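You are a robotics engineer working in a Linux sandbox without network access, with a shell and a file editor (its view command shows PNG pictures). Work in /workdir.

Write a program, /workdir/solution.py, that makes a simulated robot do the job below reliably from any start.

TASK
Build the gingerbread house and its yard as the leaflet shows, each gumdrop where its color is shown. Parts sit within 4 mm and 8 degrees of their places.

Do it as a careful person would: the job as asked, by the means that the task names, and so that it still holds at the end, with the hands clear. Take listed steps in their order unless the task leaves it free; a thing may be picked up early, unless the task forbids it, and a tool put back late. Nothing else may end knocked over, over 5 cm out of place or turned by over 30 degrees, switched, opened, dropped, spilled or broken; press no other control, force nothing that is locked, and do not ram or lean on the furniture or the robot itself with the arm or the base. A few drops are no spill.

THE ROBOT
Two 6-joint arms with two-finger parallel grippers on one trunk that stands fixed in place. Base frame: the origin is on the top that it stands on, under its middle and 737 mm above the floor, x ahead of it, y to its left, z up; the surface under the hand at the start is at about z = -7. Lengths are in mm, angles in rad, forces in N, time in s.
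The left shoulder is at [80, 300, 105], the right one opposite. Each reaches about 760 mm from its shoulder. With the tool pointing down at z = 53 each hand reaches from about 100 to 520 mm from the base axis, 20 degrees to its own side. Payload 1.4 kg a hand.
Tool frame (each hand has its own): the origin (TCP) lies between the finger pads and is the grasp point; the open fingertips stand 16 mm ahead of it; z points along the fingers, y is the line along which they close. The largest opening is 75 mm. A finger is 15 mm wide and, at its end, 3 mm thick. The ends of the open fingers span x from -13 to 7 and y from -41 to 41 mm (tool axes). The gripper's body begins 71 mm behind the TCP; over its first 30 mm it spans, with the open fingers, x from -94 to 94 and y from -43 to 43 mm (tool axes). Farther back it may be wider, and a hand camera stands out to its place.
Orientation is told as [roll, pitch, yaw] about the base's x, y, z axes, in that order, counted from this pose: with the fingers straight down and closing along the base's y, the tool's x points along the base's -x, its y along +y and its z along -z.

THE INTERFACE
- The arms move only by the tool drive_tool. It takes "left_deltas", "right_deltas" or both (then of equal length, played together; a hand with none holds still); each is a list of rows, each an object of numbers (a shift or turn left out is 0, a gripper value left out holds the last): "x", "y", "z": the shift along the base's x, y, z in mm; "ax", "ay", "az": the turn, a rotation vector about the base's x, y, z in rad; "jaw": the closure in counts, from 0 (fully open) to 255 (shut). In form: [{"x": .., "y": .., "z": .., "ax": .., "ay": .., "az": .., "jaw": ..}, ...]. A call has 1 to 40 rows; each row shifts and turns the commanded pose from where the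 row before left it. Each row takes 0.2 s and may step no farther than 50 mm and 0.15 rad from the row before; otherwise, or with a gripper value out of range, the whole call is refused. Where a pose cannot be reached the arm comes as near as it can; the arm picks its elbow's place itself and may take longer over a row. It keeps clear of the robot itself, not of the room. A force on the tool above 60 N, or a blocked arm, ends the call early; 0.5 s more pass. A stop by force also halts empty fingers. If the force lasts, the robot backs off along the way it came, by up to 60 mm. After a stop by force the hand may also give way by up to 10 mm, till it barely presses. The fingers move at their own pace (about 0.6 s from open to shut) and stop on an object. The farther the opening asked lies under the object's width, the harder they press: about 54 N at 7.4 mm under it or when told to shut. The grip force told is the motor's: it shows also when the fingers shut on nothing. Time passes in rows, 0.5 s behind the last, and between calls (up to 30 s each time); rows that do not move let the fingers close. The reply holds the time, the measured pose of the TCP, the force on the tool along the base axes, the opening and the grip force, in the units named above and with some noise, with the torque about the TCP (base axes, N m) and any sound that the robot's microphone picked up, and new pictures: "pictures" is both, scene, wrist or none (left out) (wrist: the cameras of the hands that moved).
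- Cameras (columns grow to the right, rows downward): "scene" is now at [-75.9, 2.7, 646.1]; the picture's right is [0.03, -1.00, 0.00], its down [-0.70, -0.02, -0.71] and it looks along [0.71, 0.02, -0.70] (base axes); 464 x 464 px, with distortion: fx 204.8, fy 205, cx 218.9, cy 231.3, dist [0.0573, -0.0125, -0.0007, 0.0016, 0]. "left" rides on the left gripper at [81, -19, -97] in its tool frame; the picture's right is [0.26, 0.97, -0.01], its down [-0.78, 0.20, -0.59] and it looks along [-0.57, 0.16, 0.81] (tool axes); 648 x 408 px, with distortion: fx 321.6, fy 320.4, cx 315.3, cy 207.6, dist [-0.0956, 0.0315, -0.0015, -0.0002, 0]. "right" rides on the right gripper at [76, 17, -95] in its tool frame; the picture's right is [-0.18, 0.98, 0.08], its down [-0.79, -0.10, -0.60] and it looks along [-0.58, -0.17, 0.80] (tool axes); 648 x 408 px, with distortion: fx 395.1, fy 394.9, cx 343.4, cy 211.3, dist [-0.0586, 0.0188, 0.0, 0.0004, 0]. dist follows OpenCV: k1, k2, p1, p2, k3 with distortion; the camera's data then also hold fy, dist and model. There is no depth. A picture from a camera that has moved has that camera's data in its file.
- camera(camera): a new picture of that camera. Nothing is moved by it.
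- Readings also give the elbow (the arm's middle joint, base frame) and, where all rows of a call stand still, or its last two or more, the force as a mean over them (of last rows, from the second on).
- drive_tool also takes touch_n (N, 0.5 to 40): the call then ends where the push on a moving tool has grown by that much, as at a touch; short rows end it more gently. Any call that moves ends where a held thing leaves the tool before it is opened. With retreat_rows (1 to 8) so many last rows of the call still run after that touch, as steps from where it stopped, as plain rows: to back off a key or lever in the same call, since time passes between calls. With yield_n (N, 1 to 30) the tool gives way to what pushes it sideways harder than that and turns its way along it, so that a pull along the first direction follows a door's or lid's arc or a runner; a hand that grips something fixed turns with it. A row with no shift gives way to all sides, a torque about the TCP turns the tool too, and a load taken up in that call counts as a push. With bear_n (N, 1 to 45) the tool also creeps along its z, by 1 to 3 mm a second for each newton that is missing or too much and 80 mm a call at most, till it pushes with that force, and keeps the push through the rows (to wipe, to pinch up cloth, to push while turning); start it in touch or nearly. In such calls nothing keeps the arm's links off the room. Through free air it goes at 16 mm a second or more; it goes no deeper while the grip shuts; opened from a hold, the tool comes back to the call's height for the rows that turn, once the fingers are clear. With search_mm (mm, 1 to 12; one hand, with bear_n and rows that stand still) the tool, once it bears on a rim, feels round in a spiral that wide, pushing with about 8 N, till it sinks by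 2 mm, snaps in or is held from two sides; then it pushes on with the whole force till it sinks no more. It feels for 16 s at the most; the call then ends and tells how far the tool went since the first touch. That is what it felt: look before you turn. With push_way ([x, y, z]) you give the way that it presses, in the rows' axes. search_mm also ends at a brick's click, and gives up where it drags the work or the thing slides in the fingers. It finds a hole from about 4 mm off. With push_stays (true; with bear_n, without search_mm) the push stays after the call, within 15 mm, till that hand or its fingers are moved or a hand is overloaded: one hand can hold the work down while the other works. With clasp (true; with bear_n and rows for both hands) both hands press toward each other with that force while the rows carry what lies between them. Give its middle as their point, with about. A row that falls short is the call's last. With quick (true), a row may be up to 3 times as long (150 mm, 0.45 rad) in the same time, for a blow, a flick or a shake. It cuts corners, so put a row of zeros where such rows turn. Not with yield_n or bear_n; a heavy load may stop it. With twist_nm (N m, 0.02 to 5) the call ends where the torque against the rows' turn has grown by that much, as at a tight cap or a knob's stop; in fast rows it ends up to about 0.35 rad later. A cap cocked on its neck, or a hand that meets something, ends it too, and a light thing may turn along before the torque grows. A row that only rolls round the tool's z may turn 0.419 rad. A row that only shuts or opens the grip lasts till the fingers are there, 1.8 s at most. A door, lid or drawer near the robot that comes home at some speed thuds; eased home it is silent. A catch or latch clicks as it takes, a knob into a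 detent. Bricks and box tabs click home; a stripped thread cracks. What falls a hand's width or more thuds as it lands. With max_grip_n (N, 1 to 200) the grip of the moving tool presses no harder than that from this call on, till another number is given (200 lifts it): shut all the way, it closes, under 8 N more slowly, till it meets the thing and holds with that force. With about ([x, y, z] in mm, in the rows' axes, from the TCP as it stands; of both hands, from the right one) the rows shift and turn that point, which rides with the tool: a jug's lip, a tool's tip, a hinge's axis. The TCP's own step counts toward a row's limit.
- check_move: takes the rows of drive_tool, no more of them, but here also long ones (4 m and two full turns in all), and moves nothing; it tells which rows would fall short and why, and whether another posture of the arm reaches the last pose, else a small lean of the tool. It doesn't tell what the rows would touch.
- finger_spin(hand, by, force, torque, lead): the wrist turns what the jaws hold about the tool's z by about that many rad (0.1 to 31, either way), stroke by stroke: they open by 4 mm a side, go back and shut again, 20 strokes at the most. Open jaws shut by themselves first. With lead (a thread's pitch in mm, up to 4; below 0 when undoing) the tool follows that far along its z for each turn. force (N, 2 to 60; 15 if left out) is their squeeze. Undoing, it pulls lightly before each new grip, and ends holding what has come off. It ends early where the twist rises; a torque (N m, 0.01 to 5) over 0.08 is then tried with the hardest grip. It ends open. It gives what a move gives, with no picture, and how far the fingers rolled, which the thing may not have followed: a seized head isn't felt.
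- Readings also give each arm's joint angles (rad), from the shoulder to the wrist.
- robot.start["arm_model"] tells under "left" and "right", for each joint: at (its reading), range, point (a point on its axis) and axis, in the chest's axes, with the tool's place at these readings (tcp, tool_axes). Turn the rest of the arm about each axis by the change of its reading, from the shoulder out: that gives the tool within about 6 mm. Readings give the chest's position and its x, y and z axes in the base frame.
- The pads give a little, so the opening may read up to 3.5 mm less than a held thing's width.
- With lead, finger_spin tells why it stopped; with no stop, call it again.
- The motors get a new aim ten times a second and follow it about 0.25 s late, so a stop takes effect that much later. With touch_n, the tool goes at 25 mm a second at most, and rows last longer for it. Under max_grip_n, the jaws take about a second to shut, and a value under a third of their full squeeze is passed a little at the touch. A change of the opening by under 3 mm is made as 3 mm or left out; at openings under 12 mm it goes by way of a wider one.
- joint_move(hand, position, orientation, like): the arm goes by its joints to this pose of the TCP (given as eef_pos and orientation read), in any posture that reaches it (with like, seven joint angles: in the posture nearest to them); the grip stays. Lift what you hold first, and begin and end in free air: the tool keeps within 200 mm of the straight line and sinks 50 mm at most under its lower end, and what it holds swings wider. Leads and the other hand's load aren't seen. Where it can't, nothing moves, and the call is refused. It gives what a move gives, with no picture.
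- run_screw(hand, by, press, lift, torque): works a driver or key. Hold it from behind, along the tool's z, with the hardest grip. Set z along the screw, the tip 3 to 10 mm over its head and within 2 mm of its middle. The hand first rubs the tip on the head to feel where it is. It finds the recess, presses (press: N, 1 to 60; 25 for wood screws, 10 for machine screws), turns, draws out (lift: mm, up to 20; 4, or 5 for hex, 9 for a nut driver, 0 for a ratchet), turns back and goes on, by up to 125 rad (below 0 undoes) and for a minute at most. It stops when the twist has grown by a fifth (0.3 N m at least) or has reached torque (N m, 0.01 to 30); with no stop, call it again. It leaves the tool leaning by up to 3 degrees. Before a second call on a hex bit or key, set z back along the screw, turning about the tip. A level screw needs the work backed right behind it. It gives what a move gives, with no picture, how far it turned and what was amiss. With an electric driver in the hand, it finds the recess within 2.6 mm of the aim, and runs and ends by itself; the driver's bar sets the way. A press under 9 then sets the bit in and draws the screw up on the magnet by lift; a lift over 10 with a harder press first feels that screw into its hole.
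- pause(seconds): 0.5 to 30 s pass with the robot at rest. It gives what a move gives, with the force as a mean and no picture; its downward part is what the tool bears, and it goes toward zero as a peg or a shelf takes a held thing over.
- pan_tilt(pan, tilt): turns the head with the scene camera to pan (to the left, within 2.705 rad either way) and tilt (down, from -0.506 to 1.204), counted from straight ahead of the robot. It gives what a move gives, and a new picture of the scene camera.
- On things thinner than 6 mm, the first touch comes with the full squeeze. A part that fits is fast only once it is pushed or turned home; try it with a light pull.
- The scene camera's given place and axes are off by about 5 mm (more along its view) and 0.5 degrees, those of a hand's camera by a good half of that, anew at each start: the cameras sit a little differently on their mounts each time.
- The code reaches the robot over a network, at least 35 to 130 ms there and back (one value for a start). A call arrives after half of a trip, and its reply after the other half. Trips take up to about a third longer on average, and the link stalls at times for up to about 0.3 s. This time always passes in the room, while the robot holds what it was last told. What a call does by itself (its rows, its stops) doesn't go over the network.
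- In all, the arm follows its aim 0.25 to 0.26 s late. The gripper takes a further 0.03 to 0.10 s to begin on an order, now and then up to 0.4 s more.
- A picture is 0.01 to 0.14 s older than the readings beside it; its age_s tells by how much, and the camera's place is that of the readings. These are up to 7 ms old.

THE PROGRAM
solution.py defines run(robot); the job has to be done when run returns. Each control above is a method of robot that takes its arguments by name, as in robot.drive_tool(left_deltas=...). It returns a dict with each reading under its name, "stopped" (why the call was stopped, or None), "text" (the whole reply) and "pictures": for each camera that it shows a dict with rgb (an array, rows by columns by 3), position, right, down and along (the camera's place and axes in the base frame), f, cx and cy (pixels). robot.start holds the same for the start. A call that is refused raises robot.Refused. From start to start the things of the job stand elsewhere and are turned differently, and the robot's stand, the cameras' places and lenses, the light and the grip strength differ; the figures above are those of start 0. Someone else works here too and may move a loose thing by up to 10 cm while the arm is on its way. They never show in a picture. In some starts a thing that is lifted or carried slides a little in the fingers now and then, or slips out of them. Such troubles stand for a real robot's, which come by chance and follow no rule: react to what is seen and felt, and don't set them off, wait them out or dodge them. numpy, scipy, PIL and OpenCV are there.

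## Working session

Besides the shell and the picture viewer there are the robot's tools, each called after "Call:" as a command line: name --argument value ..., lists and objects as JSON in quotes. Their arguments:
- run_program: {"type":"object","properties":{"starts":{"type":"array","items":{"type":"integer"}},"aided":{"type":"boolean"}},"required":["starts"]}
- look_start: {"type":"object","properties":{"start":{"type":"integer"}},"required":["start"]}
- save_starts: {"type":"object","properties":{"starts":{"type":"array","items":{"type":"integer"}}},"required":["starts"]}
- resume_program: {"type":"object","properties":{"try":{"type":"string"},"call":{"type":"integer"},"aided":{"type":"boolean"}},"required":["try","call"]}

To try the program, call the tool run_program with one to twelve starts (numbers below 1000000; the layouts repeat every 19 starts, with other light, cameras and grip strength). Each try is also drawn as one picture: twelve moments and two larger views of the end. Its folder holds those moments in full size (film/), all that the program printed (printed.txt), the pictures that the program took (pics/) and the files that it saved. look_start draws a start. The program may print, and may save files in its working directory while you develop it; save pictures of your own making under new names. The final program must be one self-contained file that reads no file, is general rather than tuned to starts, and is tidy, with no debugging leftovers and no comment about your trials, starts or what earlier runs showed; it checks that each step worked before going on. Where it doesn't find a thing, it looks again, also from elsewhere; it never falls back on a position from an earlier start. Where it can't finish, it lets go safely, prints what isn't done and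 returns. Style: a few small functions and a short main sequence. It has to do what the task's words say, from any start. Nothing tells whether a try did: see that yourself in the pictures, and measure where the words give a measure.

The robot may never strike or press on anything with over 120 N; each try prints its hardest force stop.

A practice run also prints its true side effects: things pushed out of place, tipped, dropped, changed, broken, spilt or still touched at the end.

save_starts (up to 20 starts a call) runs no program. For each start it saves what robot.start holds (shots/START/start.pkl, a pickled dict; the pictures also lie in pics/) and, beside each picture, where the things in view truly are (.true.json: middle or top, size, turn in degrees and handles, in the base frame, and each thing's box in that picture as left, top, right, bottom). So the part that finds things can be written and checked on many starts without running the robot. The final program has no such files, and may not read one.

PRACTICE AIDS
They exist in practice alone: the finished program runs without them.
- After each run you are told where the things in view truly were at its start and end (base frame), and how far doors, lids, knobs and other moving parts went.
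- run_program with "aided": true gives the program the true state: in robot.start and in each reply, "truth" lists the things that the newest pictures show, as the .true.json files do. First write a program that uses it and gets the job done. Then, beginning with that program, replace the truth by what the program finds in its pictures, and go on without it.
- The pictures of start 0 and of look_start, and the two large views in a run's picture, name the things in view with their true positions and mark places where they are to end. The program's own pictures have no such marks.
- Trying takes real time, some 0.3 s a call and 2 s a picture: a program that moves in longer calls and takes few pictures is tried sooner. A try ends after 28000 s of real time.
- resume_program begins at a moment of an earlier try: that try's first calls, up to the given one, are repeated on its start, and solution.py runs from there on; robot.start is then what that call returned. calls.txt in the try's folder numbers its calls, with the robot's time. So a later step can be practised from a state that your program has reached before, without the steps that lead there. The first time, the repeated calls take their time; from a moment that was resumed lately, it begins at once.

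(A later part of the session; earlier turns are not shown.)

```bash
cd /workdir && cat src/45_find.py src/50_arm.py
```

```text
# ---------------------------------------------------------------- finding parts

RESTING, LOOSE = (5, 5, 2, 0.006, 0.006, 0.15), (5, 5, 5, 0.15, 0.15, 0.15)


def ground(points):
    """The height of the top that lies under each point."""
    heights = np.full(points.shape[:-1], TABLE_Z)
    for low, high in FIXTURES[1:3]:
        heights[((points > low) & (points < high))[..., :2].all(-1)] = high[2]
    return heights


def outline_evidence(view, thing, others):
    points, tangents, outward, colours = thing.shape.contour(carry(inv(thing.pose), view.eye)[0])
    points, turn = carry(thing.pose, points), thing.pose[:3, :3].T
    shown = view.shows(points, [thing, *others])
    return edge_evidence(view, points[shown], tangents[shown] @ turn, outward[shown] @ turn, colours[shown])


def fit_edges(shape, frame, views, others, sigma, pivot):
    """The thing of this shape, near this pose, whose edges lie best on the pictures."""
    thing, moved = Thing(shape, frame), np.zeros(6)
    for spreads in ((5, 3, 2), (2, 1.4), (1, 0.8)):
        thing.fit = align([outline_evidence(view, thing, others) for view in views], pivot, sigma, spreads, moved)
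        thing.pose, moved = thing.fit.motion @ thing.pose, thing.fit.moved
    return thing


class Search:
    """A search for one shape by its colours, in those parts of the views that other things don't explain."""

    def __init__(self, shape, views, others):
        self.shape, self.views, self.others = shape, views, others
        colours, self.layers = np.unique(shape.skin[:, 7], return_inverse=True)
        masks = [view.unexplained(others) for view in views]
        self.clues = [np.vstack([(view.colours[colour] - 0.501) * mask for colour in colours]) for view, mask in zip(views, masks)]

    def clues_at(self, index, pixels, layers):
        height = len(self.views[index].free)
        return sample(self.clues[index], np.stack([pixels[..., 0], pixels[..., 1].clip(0, height - 1) + height * layers], -1))

    def rate(self, frames, count):
        """For each pose: the area that speaks for it less the area against it, and the area that is seen."""
        skin, areas = np.float32(self.shape.skin[:count]), np.zeros((2, len(frames)))
        middles = carry(frames, self.shape.middle)[:, 0]
        for index, view in enumerate(self.views):
            ways = unit(view.eye - middles)
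            near = (ways @ view.pose[:3, 2] < -0.55) & (norm(view.eye - middles, axis=1) < 520)
            weights = (np.einsum("ni,nij->nj", ways[near], frames[near, :3, :3]) @ skin[:, 3:6].T).clip(0) * skin[:, 6]
            clues = self.clues_at(index, view.pixels(skin[:, :3], frames[near]), self.layers[:count])
            areas[:, near] += (weights * clues).sum(1), (weights * (clues != 0)).sum(1)
        return areas * len(self.shape.skin) / len(skin)

    def guesses(self, low, high, loose, count=5000):
        """Poses that put the shape where its colours show within a box."""
        spots = RANDOM.uniform(low, high, (int(np.prod(np.subtract(high, low)) / 250) + 2000, 3)).astype(np.float32)
        spots = spots[(spots[:, 2] > ground(spots)) & (loose | (spots[:, 2] < ground(spots) + self.shape.high[2] + 10))]
        anchors = RANDOM.integers(len(self.layers), size=len(spots))
        votes = sum(self.clues_at(i, view.pixels(spots), self.layers[anchors]) for i, view in enumerate(self.views))
        votes = np.float64(votes).clip(1e-4, 2) ** 2
        chosen = RANDOM.choice(len(spots), count, p=votes / votes.sum())
        frames = turned(Z, RANDOM.uniform(0, 2 * np.pi, count)) @ RANDOM.choice(self.shape.stances, count)
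        frames = pose(turn=RANDOM.normal(0, 1, (count, 3)) * RANDOM.choice((0.2, 1.5), (count, 1)) * loose) @ frames
        shifts = spots[chosen] - carry(frames, self.shape.skin[anchors[chosen], None, :3])[:, 0]
        if not loose:
            shifts[:, 2] = ground(shifts) + RANDOM.choice((0, 8.5), count)
        return pose(shifts) @ frames

    def climb(self, frames, loose, sizes, points):
        """The poses, bettered by ever smaller random steps about the shape's middle."""
        centre, rows = pose(self.shape.middle), np.arange(len(frames))
        for size in np.geomspace(*sizes):
            steps = RANDOM.normal(0, size, (len(frames), 16, 6)) * (RANDOM.random((len(frames), 16, 6)) < 0.6) * (1, 1, 0.4, loose, loose, 1)
            steps[..., 3:] /= norm(self.shape.high - self.shape.middle)
            steps[:, 0] = 0
            tried = stepped(frames[:, None] @ centre, steps) @ inv(centre)
            frames = tried[rows, self.rate(tried.reshape(-1, 4, 4), points)[0].reshape(len(rows), -1).argmax(1)]
        return frames

    def best(self, frames, count, points):
        """So many of the best poses that differ clearly from each other."""
        balance, seen = self.rate(frames, points)
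        frames, chosen = frames[np.argsort(-balance / np.sqrt(seen + 1))], []
        marks = np.c_[carry(frames, self.shape.middle)[:, 0] / norm(self.shape.high - self.shape.middle), frames[:, :3, 2]]
        while len(frames) and len(chosen) < count:
            chosen.append(frames[0])
            apart = norm(marks - marks[0], axis=1) > 0.3
            frames, marks = frames[apart], marks[apart]
        return np.array(chosen)

    def judge(self, frame, sigma, pivot=None):
        """The thing that is fitted from this pose on, with a measure of how well it fits."""
        middle = carry(frame, self.shape.middle)
        views = sorted(self.views, key=lambda view: norm(view.eye - middle)
                       / (0.1 + view.shows(carry(frame, self.shape.skin[:40, :3]), self.others).mean()))
        thing = fit_edges(self.shape, frame, views[:4], self.others, sigma, pose(middle[0]) if pivot is None else pivot)
        (balance,), (seen,) = self.rate(thing.pose[None], 600)
        thing.match = balance / (0.5 * seen + 0.03 * self.shape.skin[:, 6].sum())
        thing.merit = thing.fit.quality + 0.4 * thing.match
        thing.sure = thing.fit.quality + 0.2 * thing.match > 0.42 and thing.match > 0.05
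        thing.likely = thing.fit.quality + 0.2 * thing.match > 0.33 and thing.match > -0.2
        return thing

    def polish(self, thing, sigma, pivot=None):
        """The best among a fit and those that begin farther along the thing's length."""
        along = np.eye(3)[(self.shape.high - self.shape.low).argmax()]
        fits = [self.judge(thing.pose @ pose(shift * along), sigma, pivot) for shift in (-13, -6, 6, 13)]
        best = max(fits, key=lambda each: each.merit)
        return best if best.merit > thing.merit + 0.01 and norm(best.middle - thing.middle) > 2 else thing

    def within(self, low, high, loose=False):
        """The thing that fits best within a box: in one of its stances or, if loose, in any pose."""
        points = int(1.5 * len(self.shape.skin) ** 0.5)
        frames = self.climb(self.best(self.guesses(low, high, loose), 30, points // 2), loose, (9, 3, 7), points)
        frames = self.climb(self.best(frames, 6, 4 * points), loose, (5, 0.7, 12), 4 * points)
        return max((self.judge(frame, LOOSE if loose else RESTING) for frame in self.best(frames, 4, 400)), key=lambda thing: thing.merit)


# ---------------------------------------------------------------- an arm

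# Cross-sections of a finger in the tool's frame: z, the two ends in x, and the thickness.
FINGER = np.array([(16, 5, -8, 2.8), (0, 6, -23, 4.8), (-22, 7, -44, 11.5), (-36, 7.5, -62, 16.5),
                   (-48, 8, -92, 21), (-62, 8, -94, 23)])
PALM = grid((4, -94), (-42, 42), (-63, -100))
PARKED = np.array([0.15, -0.3, -0.05, -0.3, 0, 0])


def finger_balls():
    """Balls (x, y, z, radius) that fill a finger whose pad lies at y = 0."""
    balls, z = [], 14.4
    while z > -62:
        rear, front, thickness = (np.interp(-z, -FINGER[:, 0], column) for column in FINGER.T[1:])
        radius = thickness / 2
        count = int((rear - front - thickness) / (radius + 2)) + 2
        balls += [(x, radius, z, radius) for x in np.linspace(rear - radius, front + radius, count)]
        z -= radius + 2.5
    return np.array(balls)


FINGER_BALLS = finger_balls()
LINK_BALLS = {1: grid([0], [0], np.arange(0, 265, 44), [42]),
              2: np.linspace((20, 0, 60, 44), (245, 0, 60, 44), 6),
              3: np.array([(0, 0, -37, 48), (0, 0, -74, 48), (50, 0, -70, 52)]),
              6: np.r_[grid((-14, -34, -56, -76), (-26, -9, 9, 26), [-80], [21]), grid([-44], [0], (-112, -140), [34])]}


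def gap_to_itself(centres, radii):
    """The least gap between the balls of an arm's hand and those of its upper arm."""
    return (norm(centres[..., 16:38, None, :] - centres[..., None, :7, :], axis=-1) - radii[16:38, None] - radii[:7]).min((-1, -2))


class Arm:
    """One arm: its calibration against the cake board, its readings and its moves."""

    def __init__(self, robot, side, cake_pose):
        self.robot, self.side, self.reply = robot, side, robot.start
        self.parked = PARKED * (1 if side == "left" else (-1, 1, 1, 1, 1, 1))
        self.shoulder = pose(robot.start["chest position"] + robot.start["arm_model"][side]["point"][0] * (X + Y))
        self.aim = self.tool_reading()
        self.joints = self.meant = self.joints_read(self.aim)
        self.play = 0.0
        self.given_mount = inv(self.aim) @ View(robot.start["pictures"][side]).reading
        self.given_base = inv(cake_pose @ turned(Y, 0.017))
        self.sightings, self.held, self.grip = [], None, np.eye(4)
        self.cast, self.backdrop = np.zeros(3), None
        self.adopt(np.zeros(7), np.zeros(18))

    def adopt(self, shared, own):
        """Take over the errors that both arms share (cake pose, scale) and its own (base, camera, joints)."""
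        self.shared, self.own, self.per_mm, self.offsets = shared, own, 1 / (1 + shared[6]), own[12:]
        self.base = pose(shared[:3], shared[3:6]) @ self.given_base @ pose(own[:3], own[3:6]) @ self.shoulder
        self.mount = sized(self.given_mount @ pose(own[6:9], own[9:12]), self.per_mm)

    def tool_reading(self):
        turn = Rotation.from_euler("xyz", self.reply[self.side + "_orientation"]).as_rotvec()
        return pose(self.reply[self.side + "_eef_pos"], turn) @ FINGERS_DOWN

    def joints_read(self, reading):
        return joint_angles(inv(self.shoulder) @ reading)[0]

    def frames(self, joints):
        """Where the joints and the tool truly are at these readings."""
        return sized(self.base @ link_frames(joints + self.offsets + sag(joints)), self.per_mm)

    def reach(self, tools):
        """About which readings put the tool at these poses, and the margin to the arm's limits there."""
        joints, margin = joint_angles(inv(self.base) @ sized(tools, 1 / self.per_mm))
        joints = joints - self.offsets
        limits = np.minimum(joints - JOINT_RANGE[0], JOINT_RANGE[1] - joints).min(-1)
        return joints, np.minimum(np.minimum(margin + 0.1, limits), joints[..., 2] + 1.1)

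    def joints_for(self, tools):
        joints = self.reach(tools)[0]
        return joints - sag(joints)

    def balls(self, joints, opening):
        """Centres and radii of balls that fill the arm."""
        frames = self.frames(joints)
        camera = np.linspace((*(self.mount[:3, 3] - 14 * self.mount[:3, 2]) / self.per_mm, 25), (0, 0, -115, 10), 4)
        groups = [(frames[..., link, :, :], balls) for link, balls in (*LINK_BALLS.items(), (6, camera))]
        for side in (1, -1):
            pad = frames[..., 6, :, :] @ pose(np.multiply.outer(side * self.per_mm * opening / 2, Y))
            groups.append((pad, FINGER_BALLS * (1, side, 1, 1)))
        return (np.concatenate([carry(frame, balls[:, :3] * self.per_mm) for frame, balls in groups], -2),
                np.concatenate([balls[:, 3] * self.per_mm for _, balls in groups]))

    def body(self, joints):
        """Balls that fill the arm and what it holds."""
        centres, radii = self.balls(joints, self.opening)
        if self.held:
            load = carry(self.frames(joints)[..., 6, :, :] @ self.grip, self.held.shape.skin[:150, :3])
            return np.concatenate([centres, load], -2), np.pad(radii, (0, load.shape[-2]), constant_values=2)
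        return centres, radii

    def as_thing(self, joints, swell=1.0):
        centres, radii = self.balls(joints, self.opening)
        return Thing(Balls(centres, swell * radii))

    def hulls(self):
        """Corners of convex bodies that make up the hand and the forearm as they stand now."""
        frames = self.frames(self.true_joints)
        for side in (1, -1):
            sections = [grid(ends, side * (self.opening / 2 + np.array([0, thick])), [z]) for z, *ends, thick in FINGER]
            yield from (carry(frames[6], np.r_[pair] * self.per_mm) for pair in zip(sections, sections[1:]))
        yield carry(frames[6], PALM * self.per_mm)
        for link, balls in LINK_BALLS.items():
            yield from (carry(frames[link], ball[:3] + ball[3] * unit(grid(*[(-1, 0, 1)] * 3))) for ball in balls if ball[3] > 30)

    @property
    def true_joints(self):
        return self.joints - self.play * np.eye(6)[0]

    @property
    def tool(self):
        return self.frames(self.true_joints)[6]

    @property
    def opening(self):
        return self.reply[self.side + "_opening"]

    def note(self, reading):
        joints = self.joints_read(reading)
        self.play = np.clip(self.play + joints[0] - self.joints[0], -SHOULDER_PLAY, SHOULDER_PLAY)
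        self.joints = joints
        if self.held:
            self.held.pose = self.tool @ self.grip

    def add_sighting(self, view, information):
        doubt = inv(information / 2 + 1e-6 * np.eye(6)) + np.diag([0.3] * 3 + [0.001] * 3) ** 2
        self.sightings.append((view.joints, view.pose, np.linalg.cholesky(inv(doubt)).T))

    def misfits(self):
        """By how many standard deviations the calibration misses each measured camera pose."""
        if not self.sightings:
            return np.zeros(0)
        joints, measured, roots = map(np.array, zip(*self.sightings))
        return np.einsum("nij,nj->ni", roots, twist(inv(measured) @ self.frames(joints)[:, 6] @ self.mount)).ravel()

    def picture(self):
        view = View(self.robot.camera(camera=self.side)["pictures"][self.side])
        self.note(view.reading @ inv(self.given_mount))
        view.arm, view.joints, view.pose = self, self.true_joints, self.tool @ self.mount
        view.cast, view.backdrop = self.cast, self.backdrop
        return view

    def send(self, rows, **options):
        """Play rows of drive_tool; False if the arm was stopped or fell short."""
        for first in range(0, len(rows), 40):
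            self.reply = self.robot.drive_tool(**{self.side + "_deltas": rows[first:first + 40]}, **options)
            self.note(self.tool_reading())
            stopped = self.reply["stopped"] or "out of reach" in self.reply["text"] or "short by" in self.reply["text"]
            if stopped:
                self.aim = self.tool_reading()
            if self.held and self.opening < 2:
                part, self.held = self.held, None
                raise Trouble(f"the {part.shape.name} slipped out of the fingers")
            if stopped:
                return False
        return True

    def rows_for(self, path):
        """Rows that take the joints through a path, leading each by as much as its friction holds it back."""
        lead, leads = np.zeros(6), []
        for change in np.diff(np.r_[[self.true_joints], path], axis=0):
            lead = (lead + 3 * change).clip(-FRICTION_LAG, FRICTION_LAG)
            leads.append(lead)
        aims = np.r_[[self.aim], self.shoulder @ link_frames(path + leads)[:, 6]]
        return [dict(zip(("x", "y", "z", "ax", "ay", "az"), map(float, step))) for step in step_between(aims[:-1], aims[1:])], aims[-1]

    def follow(self, path):
        rows, self.aim = self.rows_for(path)
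        self.meant = path[-1]
        return self.send(rows + [{}])

    def trim(self, share):
        """Make up in later moves for a share of what the arm now lies off the place that was meant."""
        meant, reached = self.shoulder @ link_frames(np.array([self.meant, self.true_joints]))[:, 6]
        self.aim = stepped(self.aim, share * step_between(meant, reached))

    def swing_through(self, stops, pace=1.0):
        """Go through these readings along straight lines in joint space, easing in and out of each."""
        path = [self.joints]
        for stop in stops:
            tools = link_frames(np.linspace(path[-1], stop, 13))[:, 6]
            steps = step_between(tools[:-1], tools[1:]) * 12
            rows = int(max(norm(steps[:, :3], axis=1).max() / 29, norm(steps[:, 3:], axis=1).max() / 0.09) / pace) + 2
            path.extend(path[-1] + np.outer(0.5 - 0.5 * np.cos(np.pi * np.arange(1, rows + 1) / rows), stop - path[-1]))
        return self.follow(np.array(path[1:]))

    def slide_to(self, tool, stride=8.0):
        """Take the tool to a pose along a straight line."""
        start = self.tool
        step = step_between(start, tool)
        rows = int(max(norm(step[:3]) / stride, norm(step[3:]) / 0.06)) + 1
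        return self.follow(self.joints_for(stepped(start, np.linspace(0, step, rows + 1)[1:])))

    def settle(self, tool, tolerance=0.7):
        """Slide to a pose, and make up for the joints' softness till the readings agree with it."""
        for _ in range(5):
            stopped = not self.slide_to(tool)
            miss = norm(step_between(self.tool, tool) * (1, 1, 0.8, 30, 30, 30))
            if stopped or miss > 8:
                raise Trouble(f"the {self.side} hand doesn't get to its place")
            self.trim(0.3 if miss < 1.5 else 0.6)
            if miss < tolerance:
                break

    def set_jaws(self, opening, force=20):
        return self.send([{"jaw": float(np.clip(255 * (1 - opening / 75), 0, 255))}], max_grip_n=force)


SHARED_SIGMA = np.r_[[15] * 3, 0.01, 0.01, 0.05, 0.04]
OWN_SIGMA = np.r_[10, 6, 4, [0.005] * 3, [3] * 3, [0.005] * 3, 0.015, 0.01, 0.015, [0.04] * 3]


def calibrate(arms):
    """Fit the cake's pose, the kit's scale and both arms' errors to the camera poses measured so far."""
    def misfit(errors):
        for arm, own in zip(arms, errors[7:].reshape(2, -1)):
            arm.adopt(errors[:7], own)
        return np.concatenate([arm.misfits() for arm in arms])

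    errors, sigma = np.r_[arms[0].shared, arms[0].own, arms[1].own], np.r_[SHARED_SIGMA, OWN_SIGMA, OWN_SIGMA]
    for _ in range(2):
        now = misfit(errors)
        slopes = np.transpose([misfit(errors + step) - now for step in np.diag(sigma * 1e-3)]) / (sigma * 1e-3)
        wanted, weights = slopes @ errors - now, np.ones(len(now))
        for _ in range(6):
            errors = solve(slopes, wanted, weights, sigma)[0]
            weights = (1 / (1 + ((slopes @ errors - wanted).reshape(-1, 6) ** 2).mean(1) / 3)).repeat(6)
    return np.sqrt((misfit(errors).reshape(-1, 6) ** 2).mean(1))
```

```bash
cd /workdir && cat src/60_bench.py src/65_survey.py
```

```text
# ---------------------------------------------------------------- moving about and looking

def viewpoints(count=12000):
    """Ways to look at a point: the hand's turn, the point's direction from the camera, a factor on the distance."""
    pitch, side, roll, farther = RANDOM.uniform((-1.5, -1.1, -2, -0.3), (0.4, 1.1, 2, 0.5), (count, 4)).T
    spots = RANDOM.choice(unit(grid((-0.38, 0.38), [-0.16], [1])), count)
    return turned(Y, pitch) @ turned(X, side) @ turned(Z, roll) @ FINGERS_DOWN, spots, np.exp(farther)


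HAND_TURNS, SPOTS, FARTHER = viewpoints()
WAYS = (turned(Z, 2.4 * np.arange(150)) @ turned(Y, np.arccos(np.linspace(-1, 0, 150))))[:, :3, 2]


class Bench:
    """The two arms and all that is known to stand round them."""

    def __init__(self, robot):
        cake_pose = find_cake(View(robot.start["pictures"]["scene"]))
        self.arms = [Arm(robot, side, cake_pose) for side in ("left", "right")]
        self.parts = []
        self.fixtures = [Thing(Block(low, high)) for low, high in FIXTURES + RACKS + ROOM_WALLS]
        self.fixtures += [Thing(Block(low, high), inv(cake_pose)) for low, high in ROBOT_BODY]
        self.fixtures += [Thing(Block((-3, -240, -20), (150, 250, 330)), LEAFLET)]
        self.fixtures += [Thing(Balls(beads[:, :3] + (beads[0, 4] - beads[0, 3]) * Z, beads[:, 3])) for beads in BEADS]
        self.avoided = [Thing(Block((-150, 125, -20), (200, 480, 100))), Thing(Block((-200, -520, -20), (220, 0, 35)))]

    def other(self, arm):
        return self.arms[arm is self.arms[0]]

    def others(self, part):
        return [each for each in self.parts if each is not part]

    def scenery(self, part):
        """All that stands still while a part is moved."""
        return self.fixtures + self.avoided + self.others(part)

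    def gaps(self, arm, joints):
        """How near the arm comes to anything, itself included, at each of these readings."""
        (centres, radii), other = arm.body(joints), self.other(arm)
        things = self.scenery(arm.held) + [other.as_thing(other.joints, 1.3)]
        return np.minimum(clearance(things, centres[..., 3:, :], radii[3:]), gap_to_itself(centres, radii))

    def route(self, arm, goal):
        """The stops of a short way to these readings that keeps clear of everything."""
        start, rng = arm.joints, np.random.default_rng(0)
        shares = grid(*[(0, 0.15, 0.35, 0.65, 1)] * 2)[:, :, None]
        shares = np.r_[shares, rng.uniform(0, 1, (150, 2, 1))]
        ends = np.array([start, goal])
        stops = ends + shares * ((0, -0.2, -0.25, -0.3, 0, 0) - ends) * (0, 1, 1, 1, 0.5, 0)
        stops[25:] += rng.normal(0, 0.15, stops[25:].shape)
        stops = stops.clip(*JOINT_RANGE + [[0.02], [-0.02]])
        for index in np.argsort(shares.sum((1, 2)) + (np.arange(len(shares)) >= 25) * 2, kind="stable"):
            way = np.r_[[start], stops[index][shares[index, :, 0] > 0], [goal]]
            path = np.vstack([np.linspace(a, b, int(abs(b - a).max() / 0.03) + 3) for a, b in zip(way, way[1:])])
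            gaps, spots = self.gaps(arm, path), arm.frames(path)[:, 6, :3, 3]
            needed = (gaps[[0, -1]] - 2 + 0.1 * cdist(spots, spots[[0, -1]])).min(1).clip(max=16)
            if (gaps >= needed).all():
                return way[1:]
        raise Trouble(f"the {arm.side} arm has no free way")

    def travel(self, arm, goal):
        for _ in range(2):
            if arm.swing_through(self.route(arm, goal), 0.6 if arm.held else 1):
                return arm.trim(0.3)
        raise Trouble(f"the {arm.side} arm was stopped on its way")

    def picture(self, arm):
        view = arm.picture()
        for corners in itertools.chain(*(each.hulls() for each in self.arms)):
            view.cover(corners)
        return view

    def viewpoint(self, arm, point, distance, dislike):
        """The readings from which to look at a point; dislike is a cost for each of the ways."""
        turns = turned(Z, np.arctan2(*(point - arm.base[:3, 3] * arm.per_mm)[1::-1])) @ HAND_TURNS
        cameras = turns @ arm.mount
        ways = np.einsum("nij,nj->ni", cameras[:, :3, :3], SPOTS)
        joints, margin = arm.reach(pose(point - ways * distance * FARTHER[:, None] - cameras[:, :3, 3]) @ turns)
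        costs = (dislike[(ways @ WAYS.T).argmax(1)] + abs(np.log(FARTHER))
                 + 0.03 * abs(joints - arm.joints).sum(1) + barred(margin < 0.06))
        best = cheapest(costs, lambda chosen: barred(self.gaps(arm, joints[chosen]) < 20))[0]
        if best is None:
            raise Trouble(f"the {arm.side} arm has no place to look from")
        return joints[best]

    def look(self, arm, point, distance, dislike):
        self.travel(arm, self.viewpoint(arm, point, distance, dislike))
        return self.picture(arm)

    def park(self, arm):
        if abs(arm.joints - arm.parked).max() > 0.1:
            self.travel(arm, arm.parked)

    def nearest_arm(self, point):
        """The arm that stands nearest to a point, with the other one out of its way."""
        arm = min(self.arms, key=lambda each: norm(each.base[:3, 3] * each.per_mm - point))
        self.park(self.other(arm))
        return arm


# ---------------------------------------------------------------- getting to know the bench

# The hand's pitch, lean and roll, and the camera's least distance from the cake board.
CALIBRATION_POSES = ((-0.2, 0, 0, 310), (-0.5, 0, 0.3, 290), (-0.45, -0.45, 1.4, 270), (-0.5, 0.45, -1.4, 270),
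                     (-0.3, 0.3, -0.7, 190), (-0.1, 0, 0, 190), (-0.4, -0.2, 0.9, 190), (-0.5, -0.1, -1.7, 190),
                     (-0.5, 0.1, 1.7, 190))
AREA = np.array([(-240, -560, TABLE_Z), (260, 500, 110)])
FLOOR = grid(np.arange(-190, 221, 25), np.arange(-500, 451, 25), [5])


def learn_colours(arm, views):
    """Take the camera's colour cast from the icing, and then the tones of the wood and of the table."""
    def seen(height):
        points = grid(np.arange(-170, 171, 7), np.arange(-480, 481, 7), [height])
        points = points[ground(points) == height]
        return np.vstack([sample(view.log, view.pixels(points[view.shows(points)])) for view in views])

    icing = seen(0)
    arm.cast = np.median(icing - icing.mean(1, keepdims=True), 0)
    arm.backdrop = [np.median(tones_of(seen(height) - arm.cast), 0) for height in (WOOD_Z, TABLE_Z)]


def calibrate_arm(bench, arm):
    """Look at the cake board's beads in many postures, and fit the arm's errors to what is seen."""
    ahead, views = unit(-arm.base[:3, 3] * (X + Y)), []
    for index, (pitch, lean, roll, nearest) in enumerate(CALIBRATION_POSES):
        turn = turned(Z, np.arctan2(ahead[1], ahead[0])) @ turned(Y, pitch) @ turned(X, lean) @ turned(Z, roll) @ FINGERS_DOWN
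        point = -10 * X if nearest > 200 else -45 * X + 40 * np.cross(Z, ahead) * (-1) ** index
        reaches = np.outer(np.arange(nearest, 500, 10), unit(Z - 0.2 * Y))
        joints, margin = arm.reach(pose(point - carry(turn @ arm.mount, reaches)) @ turn)
        usable = (margin > 0.03) & (bench.gaps(arm, joints) > 24)
        if usable.any():
            bench.travel(arm, joints[usable.argmax()])
            views.append(bench.picture(arm))
            fit = locate_camera(views[-1], [], ((60, 3), (16, 2), (5, 1))[len(arm.sightings) > 3:], [6] * 3 + [0.06] * 3)
            if fit.quality > 0.4:
                arm.add_sighting(views[-1], fit.information)
                calibrate(bench.arms)
    bench.park(arm)
    if len(arm.sightings) < 4:
        raise Trouble(f"the {arm.side} camera can't make out the cake board")
    learn_colours(arm, views)


def fresh_slant(point, views):
    """A cost for each way of looking at a point, low for slanting ways from which it hasn't been seen."""
    earlier = [unit(point - view.eye) for view in views if view.shows(point[None])[0]]
    return 2 * abs(WAYS[:, 2] + 0.8) + sum(np.exp(5 * (WAYS @ way - 1)) for way in earlier)


def hiddenness(thing, others):
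    """A cost for each way of looking at a thing, low where much of it shows."""
    skin = thing.shape.skin[:40]
    points = np.tile(carry(thing.pose, skin[:, :3]), (len(WAYS), 1))
    shown = ((-WAYS @ thing.pose[:3, :3] @ skin[:, 3:6].T).clip(0) * skin[:, 6]).ravel()
    for other in others:
        rows = np.flatnonzero(shown)
        shown[rows] *= ~other.hides(points[rows], points[rows] - 200 * WAYS[rows // len(skin)])
    areas = shown.reshape(len(WAYS), -1).sum(1)
    return -np.log(areas / (areas.max() + 1e-6) + 0.05)


def look_at(bench, thing, others, views, arm=None):
    """One more picture of a thing, from a side that the views haven't shown."""
    distance = 150 + 1.3 * norm(thing.shape.high - thing.shape.middle)
    dislike = fresh_slant(thing.middle, views) + hiddenness(thing, others + bench.fixtures[1:3])
    return bench.look(arm or bench.nearest_arm(thing.middle), thing.middle, distance, dislike)


def explore(bench, views, interest):
    """One more picture of that part of the floor which is of interest and has been seen least."""
    seen = sum(view.shows(FLOOR, bench.parts) * ramp(norm(FLOOR - view.eye, axis=1), 520, 380) for view in views)
    point = FLOOR[(np.exp(-(cdist(FLOOR, FLOOR) / 110) ** 2) @ (interest * 0.3 ** seen)).argmax()]
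    return bench.look(bench.nearest_arm(point), point, 300, fresh_slant(point, views) - 0.4 * abs(WAYS[:, 0]))


def find_parts(bench, interest, looks):
    """Look round till all parts of the kit are known."""
    views, doubtful = [], []
    for attempt in range(7):
        for thing in doubtful[:3]:
            views.append(look_at(bench, thing, bench.parts, views))
        for _ in range(looks if attempt == 0 else 2):
            views.append(explore(bench, views, interest))
        doubtful = []
        for index, kind in enumerate(KIT):
            for loose in (False, False, True)[:2 + (attempt > 0)]:
                if sum(part.shape is kind for part in bench.parts) == KIT[:index].count(kind):
                    thing = Search(kind, views[-18:], bench.parts).within(*AREA, loose)
                    if thing.sure:
                        bench.parts.append(thing)
                    doubtful = [each for each in doubtful if each.shape is not kind] + [thing] * (not thing.sure)
        if not doubtful:
            return
    raise Trouble("can't find the " + ", ".join(thing.shape.name for thing in doubtful))


def refind(part, views, others, reach):
    """The best fit for a part in new views, within a reach of where it was."""
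    search = Search(part.shape, views, others)
    corners = carry(part.pose, part.shape.skin[:200, :3])
    box = corners.min(0) - reach, corners.max(0) + reach
    best = max(search.judge(part.pose, RESTING), search.within(*box), key=lambda thing: thing.merit)
    best = search.polish(best, RESTING)
    loose = search.judge(best.pose, LOOSE) if best.sure else search.within(*box, loose=True)
    tilted = loose.pose[2, :3] @ best.pose[2, :3] < np.cos(0.06)
    return loose if tilted and loose.merit > best.merit + 0.03 else best


def inspect(bench, part):
    """Measure a part from close by; False if it isn't there."""
    others, views = bench.others(part), []
    for count in (2, 1):
        for _ in range(count):
            views.append(look_at(bench, part, others, views))
        found = refind(part, views, others, 30)
        if found.sure:
            part.pose, part.fit, part.match = found.pose, found.fit, found.match
            return True
    return False


def read_leaflet(bench):
    """The colours of the gumdrops' places, as the leaflet's view from above shows them."""
    hues = {RED: 0.35, YELLOW: 1.35, GREEN: 2.2, PURPLE: -0.6}
    spots = carry(LEAFLET, grid([0], np.arange(-190, 0, 0.5), np.arange(10, 70, 0.5)))
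    middle, views = spots.mean(0), []
    for _ in range(5):
        views.append(bench.look(bench.nearest_arm(middle), middle, 230, fresh_slant(middle, views) - 2 * WAYS @ LEAFLET[:3, 0]))
        view = views[-1]
        red, green, blue = np.exp(sample(view.log, view.pixels(spots)) - view.cast).T * view.shows(spots)
        chroma = cv2.blur(np.c_[red - green, green - blue].reshape(380, 120, 2), (5, 5)) @ (1, 1j)
        dots = {colour: np.float32(abs(chroma) * ramp(abs(np.angle(chroma * np.exp(-1j * hue))), 0.75, 0.25))
                for colour, hue in hues.items()}
        places = np.int32((0.59 * (GUMDROPS_AT - GUMDROPS_AT.mean(0))).round())
        scores = {order: np.min([np.roll(cv2.dilate(dots[colour], np.ones((5, 5))), -place, (1, 0))
                                 for colour, place in zip(order, places)], 0).max() for order in itertools.permutations(hues)}
        second, best = sorted(scores, key=scores.get)[-2:]
        if scores[best] > 1.4 * scores[second] + 4:
            return best
    raise Trouble("can't read the gumdrops' colours in the leaflet")


def survey(robot):
    """Calibrate the arms and find all parts."""
    bench = Bench(robot)
    for arm in bench.arms:
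        arm.swing_through([arm.joints + (0, -0.35, 0.1, -0.15, 0, 0), arm.parked])
        arm.set_jaws(0)
    for arm in bench.arms:
        calibrate_arm(bench, arm)
    find_parts(bench, np.ones(len(FLOOR)), 12)
    bench.avoided = []
    return bench
```

```bash
cd /workdir && cat src/70_plan.py src/75_goals.py src/80_handle.py; cat mk.sh exp/rec.py exp/common.py exp/log.py exp/e8.py
```

```text
# ---------------------------------------------------------------- planning how to hold a part

# Points of a finger's pad in the tool's frame, and a cost for holding a part so near the pad's rim.
PADS = np.array([(-3, 0, 5, 0), (-2, 0, 9, 0.1), (-1.5, 0, 12, 0.3), (-1.5, 0, 14, 0.7), (2.5, 0, 13.5, 0.8), (-6.5, 0, 13.5, 0.8)])
BACKED_OFF = pose(-40 * Z)


class Holds:
    """All the ways in which the fingers can hold one kind of part.

    A pinch is: its point, the way across the part (degrees about z, from x), the width there,
    how much wider the fingers may open, and a cost. The entry is the depth of the part's seat."""

    def __init__(self, symmetry, force, entry, pinches):
        self.symmetries, self.force, self.entry = turned(Z, np.arange(symmetry) * 2 * np.pi / symmetry), force, entry
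        flips = (-90, 90) if symmetry == 2 else [90]
        pinch, pad, flip, tilt = np.int32(grid(range(len(pinches)), range(len(PADS)), flips, range(-180, 180, 10))).T
        pinches, pads = np.array(pinches, float)[pinch], PADS[pad]
        turns = turned(Z, np.radians(pinches[:, 3] + flip)) @ turned(Y, np.radians(tilt)) @ FINGERS_DOWN
        self.tools = pose(pinches[:, :3]) @ turns @ pose(-pads[:, :3])
        self.widths, self.openings, self.costs = pinches[:, 4], pinches[:, 4] + pinches[:, 5], pinches[:, 6] + pads[:, 3]


def faces(*points):
    return [(0, y, z, 0, 6, 11, y / 60) for y, z in points]


HOLDS = {GABLE: Holds(2, 20, 8, faces((0, 88), (20, 76), (53, 50)) + [(0, 53.15, 46, 90, 21.1, 4, 3)]),
         WALL: Holds(2, 20, 42, faces((0, 56), (15, 56)) + [(0, 51.05, 22, 90, 13.5, 4, 3)]),
         FENCE: Holds(2, 20, 8, faces((0, 20), (13.65, 20)) + [(0, 0, 18, 90, 63.6, 8, 3)]),
         TREE: Holds(2, 20, 8, faces((0, 52), (0, 42)) + [(0, 0, 33, 90, 32.6, 10, 3)]),
         ROOF: Holds(2, 20, 7, [(0, 0, 13, across, 19.6, 10, 0) for across in range(0, 180, 15)]),
         RIDGE: Holds(2, 15, 11, [(x, 0, 6, 90, 21, 10, x / 60) for x in (0, 20)]),
         CHIMNEY: Holds(24, 6, 12, [(0, 0, z, 0, 18.7, 11, 0) for z in (24, 30)]),
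         PUMPKIN: Holds(24, 4.5, 5, [(0, 0, 10.5, 0, 27.5, 10, 0)]),
         **dict.fromkeys(GUMDROPS.values(), Holds(24, 4.5, 5, [(0, 0, 10, 0, 16, 10, 0)]))}


class Site:
    """What it costs one arm to take hold of a part, or to let go of it, at one pose."""

    def __init__(self, bench, arm, part, frame):
        self.arm, self.holds, self.things = arm, HOLDS[part.shape], bench.scenery(part)
        self.frames, lifts = frame @ self.holds.symmetries, pose(np.outer(np.arange(30, 121, 10), Z))
        self.lift = lifts[clearance(self.things, carry(lifts @ frame, part.shape.skin[:300, :3]), 0, 10).argmax()]
        self.things.append(Thing(part.shape, frame))
        tools = self.frames @ self.holds.tools[:, None]
        self.costs, downward = np.full(tools.shape[:2], np.inf), tools[..., 2, 2] < -0.25
        margins = arm.reach(self.passages(tools[downward]))[1].min(1)
        self.costs[downward] = barred(margins < 0.04) + 0.03 / margins.clip(0.04) + 1 + tools[downward][:, 2, 2]
        self.checked = np.isinf(self.costs)

    def passages(self, tools):
        """The poses that the hand passes on its way in and out."""
        return np.stack([tools, tools @ sized(BACKED_OFF, 0.4), tools @ BACKED_OFF, sized(self.lift, 0.4) @ tools, self.lift @ tools], 1)

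    def full_costs(self, rows):
        """The least cost of each of these holds, with what it adds that things stand near."""
        which, turns = np.nonzero(~self.checked[rows])
        if len(which):
            joints = self.arm.joints_for(self.passages(self.frames[turns] @ self.holds.tools[rows[which]]))
            centres, radii = self.arm.balls(joints, self.holds.openings[rows[which], None])
            gaps = np.minimum(clearance(self.things[:-1], centres[..., 3:, :], 1.25 * radii[3:], 8).min(1),
                              clearance(self.things[-1:], centres[:, :3], radii, 8).min(1) * 2)
            gaps = np.minimum(gaps, gap_to_itself(centres, radii).min(1) - 15)
            self.costs[rows[which], turns] += barred(gaps < 0.3) + 1.2 / gaps.clip(0.3) - 0.15
            self.checked[rows] = True
        return self.costs[rows].min(1)


def plan_leg(start, end):
    """The best hold for taking a part from one site to another; its cost is infinite if there is none."""
    holds = start.holds
    rough = start.costs.min(1) + end.costs.min(1)
    best, cost = cheapest(holds.costs + rough, lambda rows: start.full_costs(rows) + end.full_costs(rows) - rough[rows])
    if best is None:
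        return SimpleNamespace(cost=cost)
    turn = holds.symmetries[start.costs[best].argmin()]
    return SimpleNamespace(arm=start.arm, hold=turn @ holds.tools[best], width=holds.widths[best], opening=holds.openings[best],
                           end=end.frames[end.costs[best].argmin()] @ inv(turn), lifts=(start.lift, end.lift), cost=cost)


def stages(bench, part, count=600):
    """Poses in which the part can stand on a free, level spot beside the cake board; the freest come first."""
    spots = RANDOM.uniform((-200, -400, 0), (180, 400, 0), (count, 3))
    frames = pose(spots + np.outer(ground(spots), Z)) @ turned(Z, RANDOM.uniform(0, 2 * np.pi, count))
    under = ground(carry(frames, grid(*zip(part.shape.low - 12, part.shape.high + 12))))
    gaps = clearance(bench.scenery(part)[2:], carry(frames, part.shape.skin[:150, :3]), 0, 40)
    usable = (np.ptp(under, axis=1) == 0) & (gaps > 12)
    return frames[usable][np.argsort((abs(spots[:, 1]) / 10 - gaps + RANDOM.uniform(0, 30, count))[usable])]


def plan_move(bench, part, goal):
    """The next leg of a part's way: to its goal or, where that is awkward, to a spot where it can be taken anew."""
    def sites(frame):
        return [Site(bench, arm, part, frame) for arm in bench.arms]

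    def best_leg(starts, ends):
        return min(map(plan_leg, starts, ends), key=lambda leg: leg.cost)

    starts, ends = sites(part.pose), sites(goal)
    best = best_leg(starts, ends)
    least, lean = best.cost - 1, np.eye(4)
    if part.shape in GUMDROPS.values() and part.pose[2, 2] < 0.5:
        lean = pose(3 * Z, 0.35 * Y)
    for tried, stage in enumerate(stages(bench, part)[:60]):
        if least < 1.5 + 0.25 * tried:
            break
        middles = sites(stage)
        second = best_leg(middles, ends)
        if second.cost < least:
            first = best_leg(starts, sites(stage @ lean) if lean[2, 3] else middles)
            if first.cost + second.cost < least:
                best, least = first, first.cost + second.cost
    if np.isinf(least):
        raise Trouble(f"no hand can take the {part.shape.name} to its place")
    return best


def places(colours):
    """Each kind of part with the pose that it is to get, in the leaflet's order."""
    def at(x, y, z=0.0):
        return pose((x, y, z))

    sides = (1, -1)
    return ([(GABLE, at(x, 0)) for x in GABLE_X]
            + [(WALL, at(HOUSE_X, side * 38.85) @ turned(Z, np.pi / 2)) for side in sides[::-1]]
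            + [(ROOF, at(HOUSE_X, side * 32.6, 76) @ turned(X, side * np.radians(-42))) for side in sides]
            + [(RIDGE, at(HOUSE_X, 0, 96.1)), (CHIMNEY, at(HOUSE_X, 0, 93.6))]
            + [(kind, at(x, side * y)) for kind, (x, y) in ((FENCE, FENCE_AT), (TREE, TREE_AT)) for side in sides]
            + [(PUMPKIN, at(*PUMPKIN_AT))] + [(GUMDROPS[colour], at(*spot)) for colour, spot in zip(colours, GUMDROPS_AT)])


# ---------------------------------------------------------------- taking and putting

def take(bench, part, leg):
    """Grip a part as the leg tells, and lift it."""
    arm = leg.arm
    bench.park(bench.other(arm))
    arm.set_jaws(leg.opening)
    bench.travel(arm, arm.joints_for(part.pose @ leg.hold @ BACKED_OFF))
    arm.settle(part.pose @ leg.hold @ sized(BACKED_OFF, 0.8), 1.5)
    found = Search(part.shape, [bench.picture(arm)], bench.others(part)).judge(part.pose, (1.5, 1.5, 0.4, 0.003, 0.003, 0.02))
    if not found.likely or norm(found.middle - part.middle) > 5:
        raise Trouble(f"the {part.shape.name} isn't where it was")
    part.pose = found.pose
    arm.settle(part.pose @ leg.hold @ pose(-3 * Z), 1.5)
    arm.settle(part.pose @ leg.hold)
    arm.set_jaws(0, HOLDS[part.shape].force)
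    if not leg.width - 4 < arm.opening < leg.width + 2:
        let_go(arm, leg.opening)
        raise Trouble(f"the fingers missed the {part.shape.name}")
    arm.held, arm.grip = part, inv(leg.hold)
    arm.slide_to(leg.lifts[0] @ arm.tool, 6)


def let_go(arm, opening):
    arm.held = None
    arm.set_jaws(opening)
    arm.slide_to(arm.tool @ BACKED_OFF, 6)


def located_views(bench, arms):
    """A picture from each arm, with its pose corrected by as much of the cake board as it shows."""
    views = [bench.picture(arm) for arm in arms]
    for view in views:
        locate_camera(view, bench.parts, [(5, 1)], [1] * 3 + [0.003] * 3)
    return views


def measure_grip(bench, arm, watchers):
    """Find how the held part sits in the fingers."""
    part = arm.held
    askew = 0.002 if arm.opening < 8 else 0.03
    search = Search(part.shape, located_views(bench, watchers), bench.others(part))
    found = search.judge(part.pose, (3, 1.5, 3, askew, 0.04, askew), arm.tool)
    if not found.likely:
        raise Trouble(f"can't see how the {part.shape.name} sits in the fingers")
    part.pose, arm.grip = found.pose, inv(arm.tool) @ found.pose


def post_watcher(bench, arm, end):
    """Bring the other hand's camera to where it sees the part go to its end; gives the arms that can see it."""
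    watcher, part = bench.other(arm), Thing(arm.held.shape, pose(15 * Z) @ end)
    tool = end @ inv(arm.grip)
    postures = np.r_[[arm.joints], arm.joints_for(tool @ [np.eye(4), BACKED_OFF])]
    own_way = unit(part.middle - (tool @ arm.mount)[:3, 3])
    dislike = (hiddenness(part, bench.others(arm.held) + [arm.as_thing(joints) for joints in postures[:2]])
               + 2 * (WAYS @ own_way) ** 2 + 2 * abs(WAYS[:, 2] + 0.65))
    for swell in (1.4, 1.9):
        try:
            bench.avoided = [arm.as_thing(joints, swell) for joints in postures]
            joints = bench.viewpoint(watcher, part.middle, 170 + 1.3 * norm(part.shape.high - part.shape.middle), dislike)
            bench.avoided = []
            bench.travel(watcher, joints)
            if "other arm" not in arm.robot.check_move(**{arm.side + "_deltas": arm.rows_for(postures)[0]})["text"]:
                return [arm, watcher]
        except Trouble:
            bench.avoided = []
    bench.park(watcher)
    return [arm]


def lower(arm, end):
    """Lower the held part to its end, and wiggle it where it catches; True if it got there."""
    def height():
        return arm.held.pose[2, 3] - end[2, 3]

    seat, wiggles, aim = end @ inv(arm.grip), [1.0, 2.0], height()
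    while aim > -1 or height() > 1.8:
        aim = max(height() - 4, -2)
        arm.slide_to(pose(aim * Z) @ seat, 3)
        if height() - aim < 1.5:
            arm.trim(0.2)
        elif height() - aim > 2.8 and height() > 1.8:
            if not wiggles:
                return False
            angles = np.linspace(0, 2 * np.pi, 9)
            arm.follow(arm.joints_for(pose(table(wiggles.pop(0) * np.c_[np.cos(angles), np.sin(angles)], aim)) @ seat))
    return True


def put(bench, arm, end, lift, opening):
    """Set the held part down at a pose, under the eyes of both cameras, and measure where it has come to rest."""
    part = arm.held
    hover = pose((HOLDS[part.shape].entry + 3) * Z) @ end
    bench.park(bench.other(arm))
    bench.travel(arm, arm.joints_for(lift @ end @ inv(arm.grip)))
    watchers = post_watcher(bench, arm, end)
    for attempt in range(8):
        measure_grip(bench, arm, watchers)
        aligned = norm(step_between(part.pose, hover)[:3]) < 1.5
        arm.settle(hover @ inv(arm.grip))
        if aligned:
            if lower(arm, end):
                break
            arm.settle(hover @ inv(arm.grip))
    else:
        raise Trouble(f"the {part.shape.name} doesn't go into its place")
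    let_go(arm, opening)
    found = Search(part.shape, located_views(bench, watchers), bench.others(part)).judge(part.pose, [2] * 3 + [0.01] * 3)
    part.pose = found.pose
    return found.likely


#!/bin/bash
cd /workdir; cat src/*.py "$@" > solution.py; python3 -c "import ast;ast.parse(open('/workdir/solution.py').read())"; cat src/*.py > dev/sol.py


import pickle as _pk, time as _time
class Rec:
    """records all replies for offline work"""
    def __init__(s, robot):
        s._r=robot; s.start=robot.start; s.Refused=robot.Refused; s.log=[('start',{},robot.start)]; s.notes=[]
    def __getattr__(s,name):
        def f(**kw):
            r=getattr(s._r,name)(**kw); s.log.append((name,kw,r)); return r
        return f
    def truth(s):
        return next((r['truth'] for _,_,r in reversed(s.log) if r.get('truth')),None)
np.set_printoptions(precision=2,suppress=True,linewidth=170)
SHOTS=[]; TAG=['cake']; BENCH=None
def _wrap(name,tag):
    f=globals()[name]
    def g(*a,**k):
        old=TAG[0]; TAG[0]=tag(*a) if callable(tag) else tag
        try: return f(*a,**k)
        finally: TAG[0]=old
    globals()[name]=g
_wrap('find_parts','survey'); _wrap('read_leaflet','leaflet'); _wrap('inspect',lambda b,p,*a:'inspect '+p.shape.name)
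_bi=Bench.__init__
def _b(s,r):
    global BENCH
    BENCH=s; _bi(s,r)
Bench.__init__=_b
_pic=Arm.picture
def _p(arm):
    v=_pic(arm); r=arm.robot.log[-1][2]; o=BENCH.other(arm)
    SHOTS.append(dict(tag=TAG[0],call=len(arm.robot.log)-1,side=arm.side,picture=r['pictures'][arm.side],pose=v.pose,opening=arm.opening,truth=r.get('truth'),joints=v.joints,ojoints=o.true_joints,oopen=o.opening,parts=[(p.shape.name,p.pose) for p in BENCH.parts]))
    v.index=len(SHOTS)-1
    return v
Arm.picture=_p
def run(robot):
    robot=Rec(robot)
    try: main(robot)
    finally:
        print('calls',len(robot.log),'pictures',len(SHOTS),'cpu',round(_time.process_time()))
        _pk.dump((SHOTS,robot.start,[(a.shared,a.own,a.sightings) for a in BENCH.arms],[(a.cast,a.backdrop) for a in BENCH.arms],[(p.shape.name,p.pose) for p in BENCH.parts]),open('shots.pkl','wb'))
_send=Arm.send
def _s(arm,rows,**kw):
    ok=_send(arm,rows,**kw)
    if not ok: print('  STOP',len(arm.robot.log)-1,arm.side,arm.reply['stopped'],[l[:230] for l in arm.reply['text'].split('\n') if not l.startswith(('left_','right_','chest','head','time','truth')) and 'joints allow' not in l])
    return ok
Arm.send=_s
def _t(): return f"[{len(BENCH.arms[0].robot.log)-1}]"
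_wrap('take',lambda b,p,*a:'take '+p.shape.name); _wrap('put',lambda b,a,*r:'put '+a.held.shape.name)
def fmt(s): return '('+' '.join(f'{x:.1f}' for x in s[:3])+' | '+' '.join(f'{x:.1f}' for x in np.degrees(s[3:]))+')'
_judge=Search.judge
def _j(s,frame,sigma,pivot=None):
    t=_judge(s,frame,sigma,pivot)
    if TAG[0].startswith(('take','put')):
        print('  ',_t(),'judge',len(s.views),fmt(step_between(frame,t.pose)),f'q{t.fit.quality:.2f} m{t.match:.2f}')
        for v in s.views: SHOTS[v.index].update(pose=v.pose,found=(t.shape.name,t.pose))
    return t
Search.judge=_j
_jaws=Arm.set_jaws
def _sj(arm,o,force=20):
    r=_jaws(arm,o,force)
    if o==0 and TAG[0].startswith('take'): print('  ',_t(),'grip',arm.opening,arm.reply[arm.side+'_grip_force'])
    return r
Arm.set_jaws=_sj
_lower=lower
def lower(arm,end):
    f=arm.follow; out=[]
    def g(p):
        r=f(p); out.append(('W' if len(p)==9 else '')+'%.1f,%.1f,%.1f'%tuple(step_between(end,arm.held.pose)[:3])+'/%.0f'%arm.reply[arm.side+'_wrist_force'][2]); return r
    arm.follow=g
    try: return _lower(arm,end)
    finally: del arm.follow; print('  ',_t(),'lower',*out)
def main(robot):
    B=survey(robot); colours=read_leaflet(B); left=list(B.parts)
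    for kind,goal in places(colours):
        p=min((x for x in left if x.shape is kind),key=lambda x:x.middle[0]); left.remove(p)
        for _ in range(2):
            ok=inspect(B,p); leg=plan_move(B,p,goal)
            print(_t(),kind.name,ok,p.middle,leg.arm.side,'cost %.1f'%leg.cost,'to',leg.end[:3,3])
            take(B,p,leg); ok=put(B,leg.arm,leg.end,leg.lifts[1],leg.opening)
            print('   END',ok,fmt(step_between(leg.end,p.pose)))
            if norm(leg.end[:3,3]-goal[:3,3])<1: break
    for a in B.arms: B.park(a)
```

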